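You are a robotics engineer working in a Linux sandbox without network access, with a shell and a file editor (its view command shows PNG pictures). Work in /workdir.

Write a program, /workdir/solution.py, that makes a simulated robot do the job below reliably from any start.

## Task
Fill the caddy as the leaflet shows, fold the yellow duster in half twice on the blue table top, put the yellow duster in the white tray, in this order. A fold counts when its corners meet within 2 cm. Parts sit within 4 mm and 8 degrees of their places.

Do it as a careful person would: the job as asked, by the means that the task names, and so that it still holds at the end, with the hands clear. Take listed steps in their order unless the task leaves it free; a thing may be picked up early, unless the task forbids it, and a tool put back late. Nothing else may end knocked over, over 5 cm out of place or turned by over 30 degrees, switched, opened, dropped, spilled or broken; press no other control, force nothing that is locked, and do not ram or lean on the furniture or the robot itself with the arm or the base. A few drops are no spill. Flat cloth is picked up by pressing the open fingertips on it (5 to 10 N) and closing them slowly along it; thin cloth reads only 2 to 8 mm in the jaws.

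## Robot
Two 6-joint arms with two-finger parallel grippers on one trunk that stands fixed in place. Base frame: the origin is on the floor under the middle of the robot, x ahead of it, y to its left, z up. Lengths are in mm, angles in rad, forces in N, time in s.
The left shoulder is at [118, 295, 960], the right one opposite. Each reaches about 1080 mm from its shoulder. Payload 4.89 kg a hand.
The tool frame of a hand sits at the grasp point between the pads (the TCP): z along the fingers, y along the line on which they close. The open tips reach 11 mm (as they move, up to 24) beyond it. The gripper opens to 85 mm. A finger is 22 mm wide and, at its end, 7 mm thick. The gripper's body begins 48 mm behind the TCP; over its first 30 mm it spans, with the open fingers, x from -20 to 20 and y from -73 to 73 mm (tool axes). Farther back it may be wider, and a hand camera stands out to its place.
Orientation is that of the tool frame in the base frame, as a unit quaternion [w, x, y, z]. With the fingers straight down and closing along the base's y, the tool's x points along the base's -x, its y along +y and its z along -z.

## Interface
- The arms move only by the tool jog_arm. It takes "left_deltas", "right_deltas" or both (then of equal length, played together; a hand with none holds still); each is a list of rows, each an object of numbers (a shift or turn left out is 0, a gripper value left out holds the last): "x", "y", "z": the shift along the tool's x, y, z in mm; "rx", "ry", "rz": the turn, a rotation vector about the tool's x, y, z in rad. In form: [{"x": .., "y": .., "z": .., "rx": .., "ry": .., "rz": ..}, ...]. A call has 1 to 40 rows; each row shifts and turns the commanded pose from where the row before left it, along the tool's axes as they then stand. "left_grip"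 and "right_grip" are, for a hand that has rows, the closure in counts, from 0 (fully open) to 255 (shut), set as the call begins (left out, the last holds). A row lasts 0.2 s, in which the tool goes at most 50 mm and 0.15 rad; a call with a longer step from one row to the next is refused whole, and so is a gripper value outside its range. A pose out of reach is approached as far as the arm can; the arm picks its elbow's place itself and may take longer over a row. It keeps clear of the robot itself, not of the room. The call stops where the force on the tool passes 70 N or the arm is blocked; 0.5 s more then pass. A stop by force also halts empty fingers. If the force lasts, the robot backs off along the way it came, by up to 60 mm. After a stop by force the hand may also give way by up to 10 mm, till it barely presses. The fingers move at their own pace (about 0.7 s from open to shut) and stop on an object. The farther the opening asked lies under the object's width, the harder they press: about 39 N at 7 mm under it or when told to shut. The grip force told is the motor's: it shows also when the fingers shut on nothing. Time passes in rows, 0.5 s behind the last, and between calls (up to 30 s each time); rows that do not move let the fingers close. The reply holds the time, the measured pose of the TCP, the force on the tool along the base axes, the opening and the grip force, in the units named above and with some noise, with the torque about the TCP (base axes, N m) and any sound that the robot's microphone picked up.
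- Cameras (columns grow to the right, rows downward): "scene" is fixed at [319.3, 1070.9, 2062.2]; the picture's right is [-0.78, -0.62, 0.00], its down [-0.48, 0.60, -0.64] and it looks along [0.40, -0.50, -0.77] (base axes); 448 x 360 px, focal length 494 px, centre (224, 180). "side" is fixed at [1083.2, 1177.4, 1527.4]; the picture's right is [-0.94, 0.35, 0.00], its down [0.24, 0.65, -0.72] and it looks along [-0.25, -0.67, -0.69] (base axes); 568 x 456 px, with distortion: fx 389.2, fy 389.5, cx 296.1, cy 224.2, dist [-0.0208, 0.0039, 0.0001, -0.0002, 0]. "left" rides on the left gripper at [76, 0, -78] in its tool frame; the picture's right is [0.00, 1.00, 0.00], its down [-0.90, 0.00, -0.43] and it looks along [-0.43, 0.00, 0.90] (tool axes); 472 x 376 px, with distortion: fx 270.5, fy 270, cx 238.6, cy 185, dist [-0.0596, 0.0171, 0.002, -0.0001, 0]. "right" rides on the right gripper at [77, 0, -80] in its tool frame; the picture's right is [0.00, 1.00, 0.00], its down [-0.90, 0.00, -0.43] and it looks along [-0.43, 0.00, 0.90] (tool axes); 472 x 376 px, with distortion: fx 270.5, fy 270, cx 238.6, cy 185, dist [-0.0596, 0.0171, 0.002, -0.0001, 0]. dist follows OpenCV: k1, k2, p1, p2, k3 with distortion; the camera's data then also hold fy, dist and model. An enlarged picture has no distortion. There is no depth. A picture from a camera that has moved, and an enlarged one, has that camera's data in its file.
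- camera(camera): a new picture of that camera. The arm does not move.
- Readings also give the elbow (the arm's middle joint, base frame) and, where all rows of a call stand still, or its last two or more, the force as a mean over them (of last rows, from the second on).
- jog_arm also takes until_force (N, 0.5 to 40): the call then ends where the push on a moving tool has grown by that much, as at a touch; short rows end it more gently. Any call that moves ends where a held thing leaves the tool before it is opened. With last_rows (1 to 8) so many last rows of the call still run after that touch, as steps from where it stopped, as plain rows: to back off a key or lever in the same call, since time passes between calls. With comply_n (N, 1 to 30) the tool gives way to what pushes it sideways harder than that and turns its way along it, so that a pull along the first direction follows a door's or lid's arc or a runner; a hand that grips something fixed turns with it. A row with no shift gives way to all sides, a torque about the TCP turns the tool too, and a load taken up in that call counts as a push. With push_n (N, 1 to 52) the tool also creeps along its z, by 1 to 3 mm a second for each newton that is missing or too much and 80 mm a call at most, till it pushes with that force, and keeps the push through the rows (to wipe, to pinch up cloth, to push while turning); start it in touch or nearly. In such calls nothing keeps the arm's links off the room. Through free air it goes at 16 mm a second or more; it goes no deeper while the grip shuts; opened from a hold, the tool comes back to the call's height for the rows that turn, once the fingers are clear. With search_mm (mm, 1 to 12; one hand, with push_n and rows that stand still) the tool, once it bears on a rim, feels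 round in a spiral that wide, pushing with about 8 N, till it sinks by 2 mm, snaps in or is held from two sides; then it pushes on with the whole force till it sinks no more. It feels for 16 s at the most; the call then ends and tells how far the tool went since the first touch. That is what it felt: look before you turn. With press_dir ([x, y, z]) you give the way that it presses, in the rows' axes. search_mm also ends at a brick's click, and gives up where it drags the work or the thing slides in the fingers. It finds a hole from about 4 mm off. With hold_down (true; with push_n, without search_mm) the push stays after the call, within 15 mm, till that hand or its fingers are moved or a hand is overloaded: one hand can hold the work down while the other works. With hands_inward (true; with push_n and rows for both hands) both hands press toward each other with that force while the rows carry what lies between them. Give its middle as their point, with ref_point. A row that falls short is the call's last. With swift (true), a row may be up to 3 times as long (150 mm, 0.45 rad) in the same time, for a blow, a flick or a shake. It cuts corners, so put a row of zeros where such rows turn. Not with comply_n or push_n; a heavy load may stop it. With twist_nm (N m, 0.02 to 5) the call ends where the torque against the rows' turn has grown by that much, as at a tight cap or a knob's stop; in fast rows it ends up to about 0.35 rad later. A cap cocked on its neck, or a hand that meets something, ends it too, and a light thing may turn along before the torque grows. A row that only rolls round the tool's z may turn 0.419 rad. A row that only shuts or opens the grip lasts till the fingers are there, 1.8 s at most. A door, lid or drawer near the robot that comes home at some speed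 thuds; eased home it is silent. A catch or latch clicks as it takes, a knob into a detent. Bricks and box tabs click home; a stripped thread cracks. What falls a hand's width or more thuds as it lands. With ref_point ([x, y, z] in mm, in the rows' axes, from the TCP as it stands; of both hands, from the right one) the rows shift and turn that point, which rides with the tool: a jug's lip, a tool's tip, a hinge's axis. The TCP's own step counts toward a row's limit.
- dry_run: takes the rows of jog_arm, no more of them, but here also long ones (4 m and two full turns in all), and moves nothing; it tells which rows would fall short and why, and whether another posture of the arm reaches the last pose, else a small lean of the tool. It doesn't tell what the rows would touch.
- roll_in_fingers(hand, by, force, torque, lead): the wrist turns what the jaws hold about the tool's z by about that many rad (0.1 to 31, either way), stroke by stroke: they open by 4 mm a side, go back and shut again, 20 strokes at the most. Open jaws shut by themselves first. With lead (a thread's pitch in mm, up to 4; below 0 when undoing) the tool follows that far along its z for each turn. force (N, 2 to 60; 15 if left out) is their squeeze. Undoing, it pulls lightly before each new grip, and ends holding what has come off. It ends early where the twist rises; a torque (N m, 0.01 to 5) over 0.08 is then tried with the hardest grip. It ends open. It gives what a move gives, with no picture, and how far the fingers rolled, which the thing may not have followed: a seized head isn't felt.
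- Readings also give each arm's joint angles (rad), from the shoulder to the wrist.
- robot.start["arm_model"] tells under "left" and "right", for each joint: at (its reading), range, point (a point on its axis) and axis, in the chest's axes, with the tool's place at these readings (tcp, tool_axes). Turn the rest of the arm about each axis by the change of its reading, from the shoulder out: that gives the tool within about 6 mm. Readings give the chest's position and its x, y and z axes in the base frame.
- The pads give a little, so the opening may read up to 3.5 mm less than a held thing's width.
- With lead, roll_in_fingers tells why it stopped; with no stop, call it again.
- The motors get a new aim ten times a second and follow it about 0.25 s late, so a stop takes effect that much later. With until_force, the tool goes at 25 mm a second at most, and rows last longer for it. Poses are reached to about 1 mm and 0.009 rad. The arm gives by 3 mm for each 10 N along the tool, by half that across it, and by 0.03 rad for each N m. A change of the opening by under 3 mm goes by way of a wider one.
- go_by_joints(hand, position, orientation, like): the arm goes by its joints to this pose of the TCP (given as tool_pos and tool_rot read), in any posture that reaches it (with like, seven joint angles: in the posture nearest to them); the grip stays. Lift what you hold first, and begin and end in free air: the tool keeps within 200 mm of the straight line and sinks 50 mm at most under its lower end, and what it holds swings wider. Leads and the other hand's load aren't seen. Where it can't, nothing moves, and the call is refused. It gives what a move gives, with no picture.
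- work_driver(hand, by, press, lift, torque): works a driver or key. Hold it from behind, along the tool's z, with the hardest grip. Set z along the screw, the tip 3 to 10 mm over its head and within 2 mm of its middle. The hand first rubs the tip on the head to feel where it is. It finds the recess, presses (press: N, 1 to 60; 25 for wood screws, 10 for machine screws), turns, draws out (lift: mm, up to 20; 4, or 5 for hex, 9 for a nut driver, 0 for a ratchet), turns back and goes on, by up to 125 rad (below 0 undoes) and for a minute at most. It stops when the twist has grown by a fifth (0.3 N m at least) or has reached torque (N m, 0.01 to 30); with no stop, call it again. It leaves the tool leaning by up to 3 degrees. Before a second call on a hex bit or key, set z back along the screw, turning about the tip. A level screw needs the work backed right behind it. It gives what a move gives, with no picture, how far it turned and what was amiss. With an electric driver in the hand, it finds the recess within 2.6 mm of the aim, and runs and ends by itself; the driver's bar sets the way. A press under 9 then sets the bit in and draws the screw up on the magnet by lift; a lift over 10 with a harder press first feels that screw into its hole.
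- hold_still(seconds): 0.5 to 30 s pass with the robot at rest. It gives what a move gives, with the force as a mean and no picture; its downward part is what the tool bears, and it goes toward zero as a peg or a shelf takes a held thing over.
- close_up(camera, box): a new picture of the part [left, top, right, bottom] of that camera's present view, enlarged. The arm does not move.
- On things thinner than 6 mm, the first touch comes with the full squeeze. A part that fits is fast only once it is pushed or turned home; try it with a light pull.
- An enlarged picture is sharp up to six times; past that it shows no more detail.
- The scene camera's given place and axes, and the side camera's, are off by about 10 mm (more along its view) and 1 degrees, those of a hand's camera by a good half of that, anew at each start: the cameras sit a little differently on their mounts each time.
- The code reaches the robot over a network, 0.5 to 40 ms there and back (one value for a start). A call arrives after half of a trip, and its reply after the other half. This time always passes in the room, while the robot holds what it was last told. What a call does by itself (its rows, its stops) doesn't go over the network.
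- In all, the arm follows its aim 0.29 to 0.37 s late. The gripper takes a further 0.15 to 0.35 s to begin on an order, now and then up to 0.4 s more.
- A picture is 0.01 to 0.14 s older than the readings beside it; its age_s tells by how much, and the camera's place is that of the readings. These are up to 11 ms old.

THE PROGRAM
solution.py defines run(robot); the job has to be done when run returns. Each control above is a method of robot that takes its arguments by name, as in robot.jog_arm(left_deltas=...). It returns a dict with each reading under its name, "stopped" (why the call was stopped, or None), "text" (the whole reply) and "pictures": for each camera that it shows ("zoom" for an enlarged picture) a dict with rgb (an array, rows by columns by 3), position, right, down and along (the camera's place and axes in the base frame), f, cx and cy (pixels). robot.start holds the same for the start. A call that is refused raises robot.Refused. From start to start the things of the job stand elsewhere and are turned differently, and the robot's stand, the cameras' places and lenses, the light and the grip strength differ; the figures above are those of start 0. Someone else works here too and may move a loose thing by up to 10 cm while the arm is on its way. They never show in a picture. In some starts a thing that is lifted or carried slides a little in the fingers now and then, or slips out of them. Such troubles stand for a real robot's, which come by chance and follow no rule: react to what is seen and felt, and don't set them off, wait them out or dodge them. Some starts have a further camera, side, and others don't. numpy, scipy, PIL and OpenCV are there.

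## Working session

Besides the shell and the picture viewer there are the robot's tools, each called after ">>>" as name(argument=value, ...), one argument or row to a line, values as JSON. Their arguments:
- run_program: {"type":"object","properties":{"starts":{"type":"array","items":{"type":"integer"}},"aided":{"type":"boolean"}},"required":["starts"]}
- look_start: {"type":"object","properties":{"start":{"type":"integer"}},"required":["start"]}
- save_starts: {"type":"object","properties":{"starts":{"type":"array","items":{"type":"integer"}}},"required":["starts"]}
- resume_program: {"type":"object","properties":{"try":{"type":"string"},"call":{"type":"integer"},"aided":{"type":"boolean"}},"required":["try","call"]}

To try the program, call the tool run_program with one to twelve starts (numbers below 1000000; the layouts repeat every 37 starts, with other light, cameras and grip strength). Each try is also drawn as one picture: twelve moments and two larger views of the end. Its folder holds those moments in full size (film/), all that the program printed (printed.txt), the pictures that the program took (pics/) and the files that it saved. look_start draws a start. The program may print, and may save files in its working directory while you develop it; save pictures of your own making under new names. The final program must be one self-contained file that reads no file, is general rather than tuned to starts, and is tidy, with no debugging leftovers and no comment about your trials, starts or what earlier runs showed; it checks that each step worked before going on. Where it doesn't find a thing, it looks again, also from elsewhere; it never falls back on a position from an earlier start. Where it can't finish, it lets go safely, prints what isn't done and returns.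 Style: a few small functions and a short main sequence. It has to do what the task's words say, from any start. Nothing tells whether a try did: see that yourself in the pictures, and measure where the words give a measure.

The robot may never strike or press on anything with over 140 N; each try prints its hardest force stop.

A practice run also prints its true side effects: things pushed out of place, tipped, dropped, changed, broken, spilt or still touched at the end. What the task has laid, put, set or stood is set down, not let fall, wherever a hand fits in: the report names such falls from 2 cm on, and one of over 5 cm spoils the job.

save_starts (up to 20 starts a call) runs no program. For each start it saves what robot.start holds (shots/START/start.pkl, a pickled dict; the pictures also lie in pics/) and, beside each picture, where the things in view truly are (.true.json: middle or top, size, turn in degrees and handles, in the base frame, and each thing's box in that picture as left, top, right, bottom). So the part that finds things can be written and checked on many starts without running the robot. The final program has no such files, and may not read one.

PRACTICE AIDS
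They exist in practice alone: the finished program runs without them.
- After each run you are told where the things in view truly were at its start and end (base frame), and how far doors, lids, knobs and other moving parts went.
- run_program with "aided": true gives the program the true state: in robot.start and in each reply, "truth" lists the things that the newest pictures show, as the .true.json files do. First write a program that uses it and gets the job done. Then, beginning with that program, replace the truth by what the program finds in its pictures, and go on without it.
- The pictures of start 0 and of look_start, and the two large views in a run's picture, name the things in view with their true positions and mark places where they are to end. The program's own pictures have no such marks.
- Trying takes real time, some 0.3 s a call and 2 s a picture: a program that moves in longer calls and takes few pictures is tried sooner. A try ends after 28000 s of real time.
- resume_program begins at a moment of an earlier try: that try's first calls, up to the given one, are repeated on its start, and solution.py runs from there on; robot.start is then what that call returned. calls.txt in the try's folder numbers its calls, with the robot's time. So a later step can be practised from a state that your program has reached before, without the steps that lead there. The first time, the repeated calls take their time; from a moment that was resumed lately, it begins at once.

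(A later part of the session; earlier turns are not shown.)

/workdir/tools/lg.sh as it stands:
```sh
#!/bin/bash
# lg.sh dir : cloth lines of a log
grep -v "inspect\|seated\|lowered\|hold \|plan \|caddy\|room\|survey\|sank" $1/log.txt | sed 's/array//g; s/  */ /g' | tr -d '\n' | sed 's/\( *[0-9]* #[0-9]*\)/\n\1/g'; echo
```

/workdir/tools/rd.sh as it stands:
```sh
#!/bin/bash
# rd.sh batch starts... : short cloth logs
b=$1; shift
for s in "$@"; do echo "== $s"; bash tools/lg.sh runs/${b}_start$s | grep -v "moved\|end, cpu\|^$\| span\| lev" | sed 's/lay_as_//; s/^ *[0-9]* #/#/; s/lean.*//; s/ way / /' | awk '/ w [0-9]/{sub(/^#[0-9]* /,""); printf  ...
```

```bash
cd /workdir; bash tools/rd.sh 049 17 6 28 4 18 12 | grep -v -e pat_corners -e "slide [lr]" -e "dry run" | cut -c1-200
```

```text
== 17
#52 variant 3 42 48 0 True
#59 SEE 0.24 [167. 216.] [129 143 193 244] cuts [25 2 0 52] rag 52 [-114,-29,2 -70,-96,24 -239,-57,2 -226,35,2]
#60 triangle rl [-78,-93 -226,20] [19,-175 -267,111]  w 1.8/38 1.8/37
#80 SEE 0.49 [236. 429.] [236 429 236 429] cuts [154 8 7 141] rag 154 TRI [-261,-188,3 46,-172,7 -286,-175,2 -246,102,2]
#81 sheet rl [-247,-186 -274,91] [-70,-184 -70,119]  w 2.6/37 3.4/37
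#110 SEE 0.39 [284. 303.] [303 284 303 284] cuts [ 7 16 206 6] rag 206 [5,-161,10 -260,-124,2 -15,-143,6 17,142,2]
#113 triangle rl [5,-154 -245,-122] [19,-175 -267,111]  w 2.6/37 3.3/6
#123 !! a move fell short
#133 SEE 0.38 [232. 303.] [232 303 232 303] cuts [ 22 19 9 155] rag 155 [-2,-111,11 -199,64,13 -17,-100,2 -147,-196,3]
#134 fetch r [-7,-125] [33,-189]  w 3.1/37
#151 SEE 0.25 [151. 251.] [140 237 145 176] cuts [19 39 3 7] rag 38 [43,-181,17 -54,-21,12 94,-186,14 -43,-55,4] GAPS 36 51
#151 !! the hands cannot get to the duster
#161 SEE 0.25 [152. 251.] [140 237 145 176] cuts [18 39 3 7] rag 38 [43,-181,17 -54,-21,12 94,-186,14 -43,-55,4] GAPS 36 51
#162 fetch r [89,-199] [33,-189] 
#167 stop: stopped in row 3 (right hand): the held thing left the tool; the commanded pose is now the measured one
#167 !! a move stopped in row 3 (right hand): the held thing left the tool; the commanded pose is now the measured one
#177 SEE 0.25 [151. 264.] [146 267 145 179] cuts [17 55 3 7] rag 54 [51,-178,17 -62,-23,11 105,-198,13 -48,-56,4] GAPS 37 57
#177 !! the hands cannot get to the duster
== 6
#45 variant 2 30 46 0.14 True
#52 SEE 0.24 [166. 216.] [128 142 196 245] cuts [24 1 1 55] rag 54 [-116,-30,1 -71,-96,23 -240,-58,1 -227,34,1]
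#53 triangle rl [-79,-93 -226,19] [19,-179 -267,107]  w 1.9/24 2.1/25
#74 SEE 0.48 [237. 439.] [237 439 237 439] cuts [153 7 1 152] rag 152 TRI [-266,-181,1 43,-176,4 -286,-178,1 -268,135,13]
#75 sheet rl [-283,-148 -260,122] [-130,-166 -130,94]  w 3.0/24 3.2/24
#105 SEE 0.97 [330. 336.] [324 326 309 330] cuts [2 4 9 2] rag 12 [-330,96,-12 -297,-222,1 30,-191,14 -15,129,14] [318 320 329 323]
#106 sheet rl [-27,115 -304,75] [-130,-177 -130,105]  w 7.3/17 2.6/24
#136 SEE 0.99 [329. 334.] [331 327 321 325] cuts [1 5 2 1] rag 4 F0 [33,132,1 -298,131,1 -304,-195,6 25,-200,6] [332 332 325 328]
#163 SEE 1.00 [333. 333.] [331 326 322 329] cuts [2 3 2 1] rag 3 F0 [35,132,1 -299,131,1 -304,-195,5 27,-199,8] [331 334 326 330]
#164 fold rl [7,-33 -274,-32] [-125,-180 -125,108]  w 2.3/7 2.3/10
#177 laid [-270,-208,1 -271,128,1 -274,136,4 -269,-197,9] GAPS 9 13 tips [-123,-181,10 -127,107,14] w2.3 w2.3
#187 SEE 0.50 [165. 338.] [335 162 336 162] cuts [8 2 0 6] rag 8 F1 [-270,-208,1 -271,128,1 -275,135,4 -269,-197,9] GAPS 8 13
#188 fold rl [-133,-35 -249,-36] [-138,-96 -138,24]  w 3.1/25 3.7/24
#200 laid [-276,63,3 -273,63,1 -263,69,1 -268,60,14] SPREAD 16 tips [-137,-95,15 -137,24,16] w3.1 w4.0
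#210 SEE 0.26 [169. 169.] [162 168 168 167] cuts [1 2 7 6] rag 7 F2 [-275,63,3 -272,63,1 -262,68,1 -266,60,14] SPREAD 16
#213 tray [-110,-384,22] corners in it [[282, 383], [284, 381], [294, 376], [285, 375]]
#214 put_in_tray r [-252,44] [-125,-308]  w 5.8/23
#225 hanging [-62,-625,237 -59,-625,236 -61,-625,227 -55,-623,256] SPREAD 29 tips [-57,-626,238] w5.2
#227 laid [-128,-305,18 -126,-306,17 -126,-310,9 -122,-295,35] SPREAD 30 tips [-124,-305,20] w5.2
#237 SEE 0.26 [168. 171.] [168 171 165 166] cuts [ 1 8 15 4] rag 14 F2 [-128,-277,8 -122,-284,5 -130,-296,5 -126,-281,29] SPREAD 28
#240 tray [-109,-384,22] corners in it [[79, 75], [77, 66], [63, 66], [77, 70]]
#244 _run r [-122,-306] [-122,-306] 
#250 patted [-133,-271,5 -123,-291,5 -132,-295,5 -125,-281,23] SPREAD 24
== 28
#52 variant 1 50 60 0 False
#59 SEE 0.24 [167. 216.] [129 142 196 245] cuts [24 2 0 55] rag 54 [-115,-30,1 -70,-96,23 -239,-58,1 -226,34,1]
#60 triangle rl [-77,-93 -226,20] [19,-175 -267,111]  w 1.5/37 1.7/38
#80 SEE 0.49 [232. 430.] [232 430 232 430] cuts [158 9 7 141] rag 157 TRI [-263,-189,1 37,-180,13 -271,-168,3 -259,132,1]
#81 sheet rl [27,-171 -233,-185] [-70,-162 -70,98]  w 1.6/38 1.8/38
#111 SEE 0.39 [295. 298.] [295 298 295 298] cuts [ 73 1 11 186] rag 185 [11,110,12 -37,-171,12 43,138,28 -240,101,20]
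#112 triangle rl [-26,-141 -233,91] [19,-175 -267,111]  w 3.5/39 2.5/38
#132 SEE 0.44 [232. 414.] [414 232 414 232] cuts [ 4 3 148 136] rag 148 TRI [-251,-107,1 34,-154,11 -269,-173,1 -243,124,31]
#133 sheet rl [25,-160 -239,-173] [-70,-162 -70,98]  w 2.7/38 3.4/5
#163 SEE 0.80 [302. 306.] [296 299 301 280] cuts [1 4 7 1] rag 9 [-258,-133,1 -10,-173,4 13,115,17 -248,135,9] [268 251 289 262]
#164 sheet rl [-243,-137 -241,118] [-70,-173 -70,109]  w 2.6/39 2.3/38
#193 SEE 0.92 [308. 336.] [305 330 298 327] cuts [1 8 4 1] rag 10 [27,-157,12 -289,-149,19 -276,134,1 48,112,11] [270 316 284 325]
#194 sheet rl [12,-166 -269,-149] [-70,-173 -70,109]  w 2.4/39 3.1/38
#223 SEE 0.95 [328. 333.] [332 305 329 315] cuts [2 3 3 4] rag 10 [72,-196,8 55,128,4 -257,126,5 -252,-198,12] [323 324 312 324]
#224 sheet rl [-243,-179 -246,104] [-70,-173 -70,109]  w 2.7/38 2.9/38
#253 SEE 1.01 [334. 335.] [333 329 327 332] cuts [8 8 2 0] rag 8 F0 [-295,-187,4 -279,145,1 46,136,17 38,-187,5] [332 332 326 323]
#280 SEE 1.02 [334. 336.] [332 330 330 331] cuts [2 6 3 0] rag 5 F0 [-295,-188,3 -278,145,1 52,137,8 42,-196,6] [337 334 330 333]
#281 fold rl [22,-31 -263,-22] [-125,-178 -125,114]  w 2.1/37 2.6/8
#295 laid [-274,138,8 -273,134,5 -280,-202,1 -273,-198,9] GAPS 5 10 tips [-125,-179,10 -125,112,11] w2.1 w2.6
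#305 SEE 0.51 [166. 338.] [337 163 334 164] cuts [1 1 0 2] rag 2 F1 [-275,138,8 -274,133,5 -279,-202,1 -273,-198,9] GAPS 5 10
#306 fold rl [-135,-33 -253,-32] [-125,-92 -125,28]  w 2.9/39 3.0/14
#320 laid [-247,73,3 -313,0,-1 -316,-3,6 -275,44,2] GAPS 8 40 tips [-125,-92,13 -126,30,12] w2.9 w2.5
#330 SEE 0.30 [200. 211.] [176 218 196 170] cuts [ 3 15 55 3] rag 54 [-246,73,2 -312,1,0 -315,-2,5 -274,44,2] GAPS 6 40
#331 triangle rl [-114,36 -259,-128] [19,-175 -267,111]  w 2.4/38 2.6/38
#340 stop: stopped in row 3 (left hand): the arm was blocked (arm near the other arm); the commanded pose is now the meas
#340 !! a move stopped in row 3 (left hand): the arm was blocked (arm near the other arm); the commanded pose is now the measured one
#345 put_down r [-114,36] [33,-189] 
#357 SEE 0.22 [130. 232.] [107 203 133 238] cuts [16 8 10 20] rag 25 [36,-93,6 -78,-61,1 -160,-104,3 5,-115,8]
#358 fetch r [-147,-102] [33,-189]  w 2.1/39
#375 SEE 0.36 [138. 380.] [147 263 161 436] cuts [50 19 24 47] rag 50 [-227,26,8 -91,14,1 41,-154,41 -6,-49,1]
== 4
#42 stop: stopped in row 3 (right hand): the held thing left the tool; the commanded pose is now the measured one
#58 variant 5 30 46 0.14 True
#65 SEE 0.24 [166. 215.] [129 144 195 243] cuts [24 3 0 56] rag 56 [-115,-29,1 -71,-96,23 -236,-55,1 -228,35,1]
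#66 triangle rl [-79,-93 -227,20] [19,-175 -267,111]  w 2.1/23 1.9/23
#86 SEE 0.45 [299. 325.] [299 325 299 325] cuts [ 4 220 11 9] rag 220 TRI [-271,-186,2 38,-171,20 -274,-180,3 -247,99,1]
#87 sheet rl [-258,-183 -275,90] [-85,-184 -85,120]  w 1.5/23 3.2/23
#116 SEE 0.83 [294. 333.] [277 317 265 333] cuts [3 2 4 2] rag 17 [-281,85,3 -301,-129,1 27,-155,12 4,135,4] [290 215 329 291]
#117 sheet rl [9,-144 -277,-117] [-85,-173 -85,109]  w 2.3/23 2.5/23
#146 SEE 1.01 [332. 334.] [329 333 329 331] cuts [ 1 11 2 5] rag 11 F0 [-304,138,1 26,137,12 28,-196,8 -299,-183,23] [321 330 333 328]
#173 SEE 1.01 [333. 336.] [328 332 329 332] cuts [ 1 10 3 4] rag 9 F0 [-304,138,1 29,137,11 28,-199,4 -307,-189,6] [327 333 336 335]
#174 fold rl [5,-32 -281,-29] [-125,-178 -125,114]  w 2.9/3 2.7/3
#186 laid [-276,135,2 -279,-202,1 -278,-198,9 -272,137,7] GAPS 6 8 tips [-125,-179,11 -126,114,11] w2.9 w2.7
#196 SEE 0.50 [165. 335.] [334 163 332 162] cuts [1 1 3 0] rag 2 F1 [-273,133,2 -278,-202,1 -277,-199,9 -270,135,8] GAPS 7 8
#197 fold rl [-135,-35 -252,-34] [-125,-92 -125,28]  w 3.2/23 3.1/4
#211 laid [-316,-10,1 -315,-8,2 -267,59,2 -259,57,1] SPREAD 88 tips [-124,-91,14 -125,28,13] w3.2 w3.1
#221 SEE 0.30 [192. 211.] [159 226 200 170] cuts [ 0 0 64 5] rag 64 [-317,-9,1 -315,-8,2 -265,59,2 -258,58,1] SPREAD 89
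#222 triangle rl [-123,-111 -310,-19] [19,-175 -267,111]  w 2.5/23 2.1/23
#232 !! a move fell short
#237 put_down r [-204,-227] [33,-189] 
#249 SEE 0.18 [148. 175.] [131 201 153 113] cuts [16 20 18 29] rag 28 [-58,-128,1 -39,-138,1 -2,-67,1 -63,-194,1] GAPS 21 61
#250 fetch r [46,-207] [33,-189]  w 3.7/23
#267 SEE 0.21 [167. 202.] [ 86 164 241 170] cuts [10 6 24 38] rag 38 [-13,-171,1 -2,-148,1 -64,-88,1 58,-187,1]
#267 !! the hands cannot get to the duster
#277 SEE 0.21 [167. 201.] [ 86 165 241 171] cuts [10 6 24 39] rag 39 [-13,-171,1 -2,-148,1 -64,-88,1 58,-187,1]
#278 fetch r [-59,-83] [33,-189]  w 2.4/24
#295 SEE 0.39 [147. 384.] [180 399 122 297] cuts [ 4 54 18 33] rag 54 [-221,30,10 -110,-56,2 77,-199,1 -73,-118,1]
#296 triangle rl [73,-206 -225,18] [19,-175 -267,111]  w 1.9/24 2.4/24
#316 SEE 0.48 [217. 439.] [217 439 217 439] cuts [144 9 3 136] rag 144 TRI [-253,123,25 -234,-133,11 37,-177,21 -263,-159,29]
#317 sheet rl [-268,-138 -259,118] [-85,-162 -85,98]  w 3.7/3 1.9/23
#347 SEE 0.89 [307. 330.] [325 301 328 291] cuts [22 5 11 6] rag 21 [-6,126,18 -279,90,1 -250,-231,8 15,-157,18] [284 277 322 276]
== 18
#45 variant 0 42 48 0 True
#52 SEE 0.24 [167. 216.] [128 144 194 243] cuts [24 2 0 53] rag 52 [-115,-29,1 -70,-96,23 -238,-57,1 -226,34,1]
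#53 triangle rl [-78,-93 -225,20] [19,-175 -267,111]  w 2.4/20 2.5/21
#73 SEE 0.48 [230. 427.] [230 427 230 427] cuts [149 1 13 144] rag 148 TRI [-265,-184,3 40,-164,19 -284,-156,2 -255,97,1]
#74 sheet rl [-250,-182 -279,91] [-85,-184 -85,120]  w 1.6/21 2.7/21
#103 SEE 0.94 [331. 333.] [328 316 302 331] cuts [ 3 19 2 1] rag 19 [29,-167,9 -301,-148,2 -305,153,2 -5,137,29] [307 331 301 301]
#104 sheet rl [12,-152 -273,-137] [-85,-173 -85,109]  w 2.4/20 2.4/20
#133 SEE 1.01 [333. 338.] [330 328 327 338] cuts [ 1 25 0 6] rag 25 [10,-197,17 -3,111,20 -296,158,1 -312,-172,1] [323 308 297 330]
#134 sheet rl [-305,-149 -281,131] [-85,-173 -85,109]  w 1.9/20 2.2/21
#163 SEE 1.02 [335. 336.] [333 333 329 332] cuts [11 2 5 0] rag 11 F0 [-299,-187,1 -291,143,1 39,139,10 18,-194,19] [318 330 330 334]
#190 SEE 1.02 [336. 336.] [332 332 330 333] cuts [3 4 2 1] rag 3 F0 [-300,-188,1 -291,144,2 43,137,2 27,-197,15] [327 332 335 335]
#191 fold rl [15,-30 -271,-22] [-125,-179 -125,115]  w 2.4/21 2.8/3
#203 laid [-278,135,4 -277,131,1 -275,-204,2 -275,-194,15] GAPS 4 16 tips [-123,-178,11 -126,115,10] w2.4 w2.8
#213 SEE 0.51 [167. 337.] [336 164 335 165] cuts [1 1 2 1] rag 2 F1 [-280,134,4 -278,130,1 -275,-205,2 -274,-195,15] GAPS 5 16
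#214 fold rl [-135,-34 -253,-35] [-125,-93 -125,29]  w 3.0/20 2.7/7
#227 laid [-259,64,5 -275,53,2 -275,59,4 -262,60,22] SPREAD 24 tips [-125,-92,13 -126,29,13] w3.0 w2.4
#237 SEE 0.26 [169. 172.] [164 169 168 171] cuts [3 1 6 2] rag 6 F2 [-264,61,5 -279,50,2 -279,56,4 -267,58,22] SPREAD 24
#240 tray [-52,-417,22] corners in it [[-522, 36], [-519, 17], [-524, 19], [-520, 31]]
#241 put_in_tray r [-248,29] [-114,-398]  w 4.2/21
#251 hanging [92,-427,5 178,-490,199 180,-489,206 175,-483,211] GAPS 7 9 tips [187,-490,224] w4.2
#253 laid [74,-402,1 -97,-406,5 -107,-402,5 -126,-393,5] GAPS 10 21 tips [-116,-399,19] w3.6
#263 SEE 0.29 [167. 243.] [173 196 170 249] cuts [50 27 29 13] rag 50 [75,-403,1 -94,-405,6 -104,-400,5 -145,-383,5] GAPS 11 44
#263 !! the hands cannot get to the duster
#273 SEE 0.29 [169. 246.] [175 199 174 251] cuts [51 27 31 12] rag 50 [75,-403,1 -94,-405,6 -104,-400,5 -145,-383,5] GAPS 11 44
#274 fetch r [-134,-388] [33,-189]  w 2.6/5
#292 SEE 0.33 [150. 377.] [150 377 150 377] cuts [40 63 84 27] rag 84 [4,-126,1 -234,-18,9 -147,-26,5 55,-189,1]
#292 !! the hands cannot get to the duster
#302 SEE 0.33 [150. 377.] [150 377 150 377] cuts [40 63 84 27] rag 84 [4,-126,1 -234,-18,9 -147,-26,5 55,-189,1]
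#303 fetch r [-260,-31] [33,-189]  w 2.5/21
#320 SEE 0.34 [156. 337.] [144 237 135 356] cuts [29 4 9 1] rag 29 [-115,-10,1 19,-171,2 0,-163,1 -226,-11,1]
== 12
#52 variant 4 50 60 0 False
#59 SEE 0.24 [167. 216.] [129 142 194 245] cuts [24 1 0 53] rag 53 [-115,-29,1 -70,-96,23 -239,-57,1 -226,34,1]
#60 triangle rl [-77,-93 -225,20] [19,-167 -267,119]  w 2.5/23 2.0/22
#80 SEE 0.47 [302. 330.] [302 330 302 330] cuts [ 11 219 12 6] rag 218 TRI [-272,-180,1 45,-148,24 -276,-170,4 -250,111,1]
#81 sheet rl [-257,-179 -276,98] [-85,-176 -85,127]  w 2.1/4 3.9/3
#110 SEE 0.83 [295. 331.] [278 321 268 331] cuts [6 3 2 4] rag 17 [-282,76,4 -287,-139,1 46,-143,1 4,144,8] [294 216 333 290]
#111 sheet rl [21,-135 -264,-128] [-85,-165 -85,117]  w 2.4/22 2.4/22
#140 SEE 1.01 [334. 336.] [331 332 328 333] cuts [ 4 10 3 2] rag 9 F0 [-294,160,1 23,142,16 17,-191,11 -305,-163,20] [323 318 332 323]
#167 SEE 1.02 [334. 336.] [330 333 329 333] cuts [3 2 2 2] rag 2 F0 [-294,160,1 35,143,13 20,-191,7 -309,-167,5] [328 329 334 330]
#168 fold rl [8,-24 -278,-7] [-125,-171 -125,123]  w 2.4/8 2.6/5
#180 laid [-273,144,1 -279,-190,1 -276,-185,14 -270,145,7] GAPS 7 14 tips [-126,-170,12 -125,123,12] w2.4 w2.4
#190 SEE 0.51 [166. 337.] [336 162 332 163] cuts [2 2 2 1] rag 2 F1 [-271,143,1 -279,-191,1 -276,-186,14 -267,144,8] GAPS 7 14
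#191 fold rl [-135,-26 -251,-24] [-125,-84 -125,36]  w 2.9/20 4.4/22
#203 laid [-263,64,2 -266,66,2 -263,64,18 -258,62,1] SPREAD 17 tips [-125,-84,14 -124,34,15] w2.9 w3.7
#213 SEE 0.26 [167. 168.] [164 166 167 168] cuts [1 1 3 2] rag 3 F2 [-275,58,1 -278,60,1 -275,57,17 -268,58,1] SPREAD 17
#216 tray [-58,-330,22] corners in it [[-413, -164], [-415, -167], [-412, -165], [-412, -157]]
#217 put_in_tray r [-242,25] [-98,-299]  w 3.6/22
#224 hanging [109,-486,186 117,-471,193 126,-474,202 64,-391,1] GAPS 12 19 tips [139,-484,206] w3.6
#226 laid [-76,-370,5 -87,-311,5 -109,-290,11 60,-371,1] GAPS 31 59 tips [-98,-298,21] w3.6
#236 SEE 0.35 [178. 260.] [161 265 184 224] cuts [28 19 34 7] rag 33 [-76,-372,5 -85,-321,8 -139,-255,11 59,-370,1]
#236 !! the hands cannot get to the duster
#246 SEE 0.36 [181. 262.] [163 268 186 227] cuts [30 19 35 7] rag 34 [-76,-372,5 -85,-321,8 -139,-255,11 59,-370,1]
#247 fetch r [-133,-263] [33,-181]  w 2.1/22
#265 SEE 0.40 [188. 399.] [399 188 399 188] cuts [ 9 98 25 105] rag 104 [-286,85,4 -181,-12,3 42,-181,6 -90,-29,5]
#266 triangle rl [28,-187 -283,70] [19,-167 -267,119]  w 1.6/22 1.7/22
#286 SEE 0.45 [236. 438.] [236 438 236 438] cuts [144 8 8 142] rag 143 TRI [-277,135,13 -202,-98,1 31,-169,19 -278,-167,15]
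#287 sheet rl [-264,-173 -267,125] [-85,-176 -85,127]  w 1.6/22 2.4/22
#316 SEE 0.99 [333. 334.] [328 323 328 332] cuts [13 5 7 2] rag 12 F0 [50,143,5 -281,159,1 -297,-165,2 36,-165,1] [309 331 324 332]
#343 SEE 1.00 [334. 335.] [330 327 328 332] cuts [9 2 5 3] rag 8 F0 [52,152,2 -281,159,1 -297,-166,1 37,-169,1] [322 333 325 334]
```

```bash
cd /workdir; for r in 036 037 038 039 040; do for d in runs/${r}_start*; do if grep -q -E "way (tray|put_in)" $d/log.txt; then echo "== $d"; grep -E "variant|F2|SPREAD|way (tray|put_in)| w [0-9./]+$" $d/log.txt | tail -14 | cut -c7-170; fi; done; done; tail -22 runs/049_start20/log.txt | cut -c1-200
```

```text
== runs/036_start10
#45 variant 2 ['none'] 45
#190 SEE 0.25 [168. 169.] rag 4  F2 [-251,-131,6 -254,-129,6 -254,-131,4 -251,-129,2] SPREAD 5 
#194  way put_in_tray l [-113,-42] [3,-403] lean [[8, 23]]
#205  w 3.3/19
#217 SEE 0.27 [175. 177.] rag 15  [-85,-516,4 -96,-512,13 -105,-512,12 -120,-500,4] SPREAD 38 
#227 SEE 0.28 [177. 179.] rag 15  [-85,-516,4 -96,-512,13 -105,-512,12 -120,-500,4] SPREAD 38 
== runs/036_start4
#45 variant 3 ['none'] 23
#218 SEE 0.25 [168. 171.] rag 7  F2 [-281,49,7 -278,49,3 -278,45,1 -259,55,4] SPREAD 23 
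#222  way put_in_tray r [-136,-37] [-61,-452] lean [[8, 11]]
#233  w 8.9/20
== runs/036_start9
#51 variant 2 ['pleat'] 45
#234 SEE 0.25 [167. 167.] rag 6  F2 [-284,43,9 -281,40,3 -281,43,1 -263,49,1] SPREAD 22 
#238  way put_in_tray r [-136,-39] [-23,-399] lean [[8, 11]]
#249  w 3.6/29
#261 SEE 0.25 [170. 174.] rag 10  F2 [-143,-308,16 -163,-325,12 -160,-318,9 -156,-312,5] SPREAD 26 
== runs/038_start10
#52 variant 5 (52, 56) tray_trailer
#332   hanging [-354,-112,50 -377,-110,56 -352,-121,48 -363,-83,26] SPREAD 45 tips [-360,21,195 -360,-99,192]
#335   laid [-254,-120,0 -252,-117,17 -260,-128,1 -281,-96,9] SPREAD 39 tips [-123,20,18 -125,-102,16]
#345 SEE 0.27 [176. 185.] rag 25  [-255,-120,0 -252,-117,17 -260,-128,1 -281,-96,10] SPREAD 39 
#349  way tray_trailer l [-113,-40] [-42,-461] lean [[8, 23]]
#355  w 10.3/19
#356   pinched [-250,-120,1 -243,-116,17 -252,-128,2 -275,-96,12] SPREAD 40 tips [-113,-40,10]
#358   at rim [-152,-220,1 -148,-226,16 -160,-219,1 -131,-192,13] SPREAD 41 tips [-62,-316,76]
#360   laid [-121,-320,7 -116,-335,22 -127,-322,7 -97,-313,31] SPREAD 39 tips [-42,-460,21]
#370 SEE 0.27 [178. 180.] rag 14  [-121,-320,7 -116,-335,22 -127,-321,6 -97,-313,31] SPREAD 39 
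== runs/038_start12
#52 variant 0 (52, 56) tray_turned
#235  way tray_turned r [-218,-54] [-80,-121] lean [[0, 0]]
#264  way tray_turned r [-78,-118] [-80,-122] lean [[0, 0]]
#293  way tray_turned r [-81,-122] [-80,-121] lean [[0, 0]]
#322  way tray_turned r [-80,-122] [-80,-121] lean [[0, 0]]
== runs/038_start17
#58 variant 2 (52, 56) tray_trailer
#226   hanging [-351,40,52 -381,36,56 -354,26,49 -354,19,35] SPREAD 38 tips [-360,-96,193 -361,17,193]
#229   laid [-263,53,1 -276,45,16 -274,45,3 -285,35,3] SPREAD 28 tips [-145,-97,16 -146,15,16]
#239 SEE 0.25 [167. 174.] rag 11  F2 [-264,52,1 -276,45,17 -275,45,3 -286,35,3] SPREAD 28 
#243  way tray_trailer r [-204,-102] [-136,-430] lean [[8, 11]]
#263 SEE 0.25 [167. 173.] rag 16  [-264,52,1 -276,36,17 -276,40,4 -287,32,3] SPREAD 30 
#267  way tray_trailer r [-203,-102] [-136,-430] lean [[8, 11]]
#273  w 3.4/37
#274   pinched [-263,42,1 -274,23,17 -276,29,5 -286,21,3] SPREAD 31 tips [-203,-102,15]
#276   at rim [-229,-179,1 -237,-200,16 -240,-195,5 -249,-205,3] SPREAD 32 tips [-150,-284,77]
#278   laid [-211,-279,5 -223,-315,22 -225,-310,7 -232,-315,7] SPREAD 42 tips [-135,-431,17]
#288 SEE 0.27 [172. 192.] rag 26  [-211,-280,5 -223,-316,22 -225,-311,7 -231,-316,7] SPREAD 41 
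== runs/038_start20
#45 variant 3 (52, 56) tray_turned
#384  way tray_turned l [-195,-10] [44,-144] lean [[0, 14]]
== runs/038_start22
#52 variant 4 (70, 70) tray_corner
#225   hanging [-369,-93,53 -348,-105,64 -354,-103,47 -357,-118,69] SPREAD 32 tips [-358,32,194 -361,-89,192]
#228   laid [-264,-92,13 -243,-109,2 -261,-107,2 -250,-114,4] SPREAD 29 tips [-125,33,16 -127,-88,18]
#238 SEE 0.26 [171. 177.] rag 16  [-265,-92,14 -244,-110,2 -261,-108,2 -251,-115,4] SPREAD 30 
#242  way tray_corner l [-245,-97] [-14,-307] lean [[8, 37]]
#248  w 3.8/20
#249   pinched [-254,-93,41 -255,-119,5 -249,-95,12 -240,-104,13] SPREAD 44 tips [-245,-97,13]
== runs/038_start34
#52 variant 1 (52, 56) tray_corner
#200   hanging [-376,-113,53 -350,-113,51 -347,-113,50 -349,-115,58] SPREAD 29 tips [-361,18,194 -361,-97,191]
#203   laid [-262,-118,15 -265,-119,4 -264,-114,2 -253,-119,3] SPREAD 15 tips [-124,18,18 -126,-99,15]
#213 SEE 0.25 [166. 168.] rag 7  F2 [-263,-118,14 -266,-119,4 -265,-113,2 -254,-119,4] SPREAD 13 
#217  way tray_corner l [-245,-99] [-121,-504] lean [[8, 38]]
#237 SEE 0.25 [166. 168.] rag 8  F2 [-261,-115,10 -259,-111,3 -259,-107,3 -253,-117,3] SPREAD 11 
#241  way tray_corner l [-248,-101] [-124,-504] lean [[8, 30]]
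#249  w 4.3/25
#250   pinched [-248,-103,32 -249,-101,23 -252,-97,25 -243,-107,21] SPREAD 14 tips [-245,-101,11]
#253   at rim [-18,-348,137 -16,-349,128 -20,-345,127 -9,-354,130] SPREAD 14 tips [-9,-352,118]
#255   laid [-133,-497,40 -132,-499,31 -137,-496,31 -125,-504,34] SPREAD 14 tips [-126,-505,22]
#265 SEE 0.27 [174. 176.] rag 10  [-158,-534,11 -153,-531,5 -153,-526,5 -140,-534,6] SPREAD 18 
== runs/038_start6
#52 variant 3 (70, 70) tray_turned
#189   hanging [-348,41,49 -342,47,62 -380,39,54 -350,35,49] SPREAD 39 tips [-360,-106,192 -361,15,191]
#192   laid [-291,50,1 -277,54,1 -295,44,13 -294,44,3] SPREAD 24 tips [-163,-106,15 -164,16,15]
#202 SEE 0.26 [170. 174.] rag 9  F2 [-296,48,1 -282,54,1 -299,42,13 -298,43,2] SPREAD 23 
#206  way tray_turned r [-217,-38] [14,-209] lean [[0, 0]]
#221 SEE 0.26 [170. 173.] rag 9  F2 [131,-185,1 127,-199,1 127,-179,14 127,-180,2] SPREAD 24 
#222  way tray_turned r [-19,-263] [-132,-432] lean [[8, 11]]
#228  w 3.4/24
#229   pinched [130,-184,1 127,-199,1 122,-188,16 126,-180,2] SPREAD 19 tips [-17,-262,13]
#231   at rim [77,-265,1 74,-279,1 74,-276,12 74,-260,2] SPREAD 19 tips [-53,-311,76]
#233   laid [19,-349,6 16,-363,5 13,-371,18 15,-346,7] SPREAD 27 tips [-132,-431,17]
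#243 SEE 0.26 [169. 177.] rag 9  [19,-349,6 16,-363,5 14,-370,19 14,-345,7] SPREAD 28 
== runs/038_start7
#253   laid [-255,25,1 -253,35,12 -267,35,12 -261,30,8] SPREAD 18 tips [-125,21,17 -124,-92,17]
#263 SEE 0.25 [166. 174.] rag 11  F2 [-254,25,1 -253,35,13 -266,34,12 -261,30,8] SPREAD 18 
#267  way tray_turned l [-173,-42] [-85,-186] lean [[0, 0]]
#282 SEE 0.26 [169. 174.] rag 13  F2 [-5,-119,1 4,-122,12 5,-109,13 -1,-113,8] SPREAD 18 
#283  way tray_turned l [-91,-253] [-109,-452] lean [[8, 26]]
#303 SEE 0.25 [168. 173.] rag 8  F2 [-5,-120,1 1,-129,10 5,-112,14 -1,-117,10] SPREAD 18 
#307  way tray_turned l [-86,-188] [-84,-187] lean [[0, 0]]
#322 SEE 0.25 [168. 173.] rag 8  F2 [-4,-119,1 2,-128,10 5,-112,14 -1,-116,10] SPREAD 17 
#323  way tray_turned l [-92,-251] [-109,-453] lean [[8, 26]]
#329  w 3.4/32
#330   pinched [-3,-124,1 -1,-137,9 4,-119,15 -2,-123,11] SPREAD 19 tips [-91,-249,10]
#332   at rim [0,-224,1 1,-242,8 7,-225,9 3,-222,8] SPREAD 20 tips [-96,-308,79]
#334   laid [-8,-330,5 -7,-355,14 -2,-337,10 -9,-330,14] SPREAD 26 tips [-108,-452,19]
#344 SEE 0.26 [170. 175.] rag 7  F2 [-8,-330,5 -7,-354,14 -2,-336,10 -9,-330,14] SPREAD 25 
   78 #42   moved abrasive block [-28. 282.  13.] 0
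   80 #43   moved abrasive block [  5.  -3. -22.] 0
   94 #49   moved grease pot [115. 340.  13.] 1
   96 #51   moved grease pot [ -1.   0. -13.] 0
   96 #51   moved abrasive block [-13.   1.   0.] 0
   96 #51   stop: stopped in row 1 (left hand): the force on the tool passed its limit at 70 N (the readings are from after the 
   96 #51     arms, room = cloth_room(robot)
                 ~~~~~~~~~~^^^^^^^
  File "solution.py", line 1940, in cloth_room
    park(arms[1]); room = explore(arms[0], table); true_parts(); clear_parts(arms[0], room)
                                                                 ~~~~~~~~~~~^^^^^^^^^^^^^^^
  File "solution.py", line 1936, in clear_parts
    arm.grip(68); arm.go(shifted(arm.pose, 150 * Z), speed=240)
    ~~~~~~~~^^^^
  File "solution.py", line 224, in grip
    jog({self: [np.zeros(6)] * options.pop("rows", 1)}, opening=opening, **options)
    ~~~^^^^^^^^^^^^^^^^^^^^^^^^^^^^^^^^^^^^^^^^^^^^^^^^^^^^^^^^^^^^^^^^^^^^^^^^^^^^
  File "solution.py", line 244, in jog
    raise Trouble(f"a move {stop}")
<run_path>.Trouble: a move stopped in row 1 (left hand): the force on the tool passed its limit at 70 N (the readings are from after the stop); the commanded pose is now the measured one

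   96 #51 end, cpu 14.16
```

```bash
cd /workdir
python3 tools/stages.py 049 | grep -v SEE | cut -c1-150; sed -n '40,$p' tools/stages.py
```

```text
049_10 F1 o18 w 11.4 2.7
   laid     |-13  -5 z 8/ 1 |-31  +0 z 2/ 1  x-124 z9,11 tilt 22,14 w11.4,2.7
049_10 F2 o20 w 3.8 3.7
   laid     long -4,2,2,-1 out -12,11,8,-8 z 1,2,3,13 S23 x-125 z11,14 tilt 22,13 w3.8,3.7
049_12 F1 o18 w 2.6 2.4
   laid     | -4  +1 z 7/ 1 | -4  -5 z14/ 1  x-125 z12,11 tilt -30,22 w2.4,2.4
049_12 F2 o17 w 4.4 3.5
   laid     long -5,1,4,1 out -2,0,2,0 z 1,2,2,18 S17 x-124 z14,13 tilt -29,22 w3.7,2.9
049_15 F1 o18 w 2.4 2.4
   laid     | -4  -9 z10/ 1 | -0  +6 z11/10  x-126 z10,13 tilt 22,14 w2.4,2.4
049_15 F2 o18 w 3.2 7.9
   laid     long -7,6,8,-8 out 10,0,4,-15 z 6,1,9,13 S26 x-126 z13,16 tilt 21,14 w3.2,4.0
049_18 F1 o18 w 2.8 2.4
   laid     | +1  +4 z 4/ 1 | -1 -11 z15/ 2  x-124 z9,10 tilt -29,22 w2.8,2.4
049_18 F2 o19 w 3.2 3.0
   laid     long -9,7,7,-6 out 5,-6,0,1 z 5,2,4,22 S24 x-125 z13,13 tilt -29,21 w2.4,3.0
049_22 F1 o17 w 2.3 2.3
   laid     | -0  -2 z 6/ 1 | -3  +3 z 9/ 9  x-124 z12,15 tilt 22,7 w2.3,2.3
049_22 F2 o18 w 3.6 7.1
   laid     long -4,0,4,0 out 6,6,-7,-5 z 1,2,8,11 S16 x-124 z14,16 tilt 21,0 w3.3,4.9
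049_28 F1 o18 w 2.6 2.1
   laid     | +1  +4 z 8/ 5 | -6  -4 z 9/ 1  x-125 z10,9 tilt -29,23 w2.6,2.1
049_28 F2 o18 w 3.0 2.9
   laid     long -41,25,28,-13 out 44,-29,-31,16 z 3,-1,6,2 S102 x-126 z11,12 tilt -30,28 w2.5,2.9
049_34 F1 o19 w 2.5 2.4
   laid     |-34 +10 z 8/ 4 | +2  -8 z 8/ 2  x-126 z9,10 tilt 22,22 w2.5,2.4
049_34 F2 o17 w 5.3 3.6
   laid     long -6,6,6,-5 out -17,5,3,8 z 1,1,3,9 S26 x-127 z13,15 tilt 22,20 w3.5,3.1
049_4 F1 o19 w 2.7 2.9
   laid     | -4  +2 z 7/ 2 | -1  -4 z 9/ 1  x-124 z10,10 tilt -29,22 w2.7,2.9
049_4 F2 o18 w 3.6 3.2
   laid     long -31,27,27,-23 out 32,-34,-32,34 z 1,1,2,2 S88 x-124 z13,13 tilt -29,21 w3.1,3.2
049_6 F1 o19 w 2.3 2.3
   laid     | +3  +8 z 4/ 1 | -2 -11 z 9/ 1  x-123 z13,10 tilt -44,22 w2.3,2.3
049_6 F2 o19 w 6.0 3.1
   laid     long -7,3,6,-2 out 5,-1,-1,-4 z 1,1,3,14 S16 x-135 z16,14 tilt -45,29 w4.0,3.1
049_7 F1 o19 w 2.4 2.4
   laid     |-10  -6 z16/ 1 | +1  +5 z13/10  x-123 z11,12 tilt 22,22 w2.4,2.4
049_7 F2 o19 w 3.4 4.9
   laid     long 0,3,3,-7 out 0,0,4,-5 z 1,2,5,23 S24 x-124 z16,14 tilt 21,21 w3.1,4.0
                s=''
                for h,side in ((0,left),(1,~left)):
                    a,bb=np.flatnonzero(side&~under)[0],np.flatnonzero(side&under)[0]
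                    s+='|%+3.0f %+3.0f z%2.0f/%2.0f '%(lng[a]-lng[bb],(1-2*h)*(lat[a]-lat[bb]),z[a],z[bb])
              else:
                o=[np.flatnonzero(q)[0] for q in (top&under,~top&under,~top&~under,top&~under)]; fm=lambda x:','.join('%d'%round(y) for y in x[o]-x.mean())
                s='long %s out %s z %s S%d'%(fm(lng),fm(np.sign(lat.mean())*lat),','.join('%d'%y for y in z[o]),norm(C[:,None]-C).max())
              print('   %-8s'%tag,s,info)
            except IndexError: pass
```

```bash
cd /workdir; cat tools/pics.py | head -20; ls runs/038_start6/pics | tail -8; ls runs/038_start7/pics | tail -8; python3 tools/pics.py 4 1 038_6:229-243 038_7:330-344
```

```text
"""pics.py cols scale start:call ... : pictures of the given calls of the newest try at each start"""
import sys; sys.path.insert(0,'/workdir/tools')
from replay import *
F=[];L=[];C={}
for a in sys.argv[3:]:
    n,c=a.split(':'); d=trydir(int(n)) if '_' not in n else '/workdir/runs/'+n.replace('_','_start')
    R=C.setdefault(d,None) or records(d); C[d]=R
    lo,hi=(list(map(int,c.split('-')))*2)[:2]
    ks=[k for k in range(lo,min(hi+1,len(R))) if R[k][2].get('pictures')] or [max(k for k in range(lo+1) if R[k][2].get('pictures'))]
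    for k in ks:
        for p in R[k][2]['pictures'].values(): F.append(p['file']); L.append(f'{n}:{k}')
mosaic(F,int(sys.argv[1]),'/workdir/view/a.png',float(sys.argv[2]),L)
271_right.json
271_right.png
278_right.json
278_right.png
281_zoom.json
281_zoom.png
284_right.json
284_right.png
378_left.json
378_left.png
385_left.json
385_left.png
388_zoom.json
388_zoom.png
391_left.json
391_left.png
```

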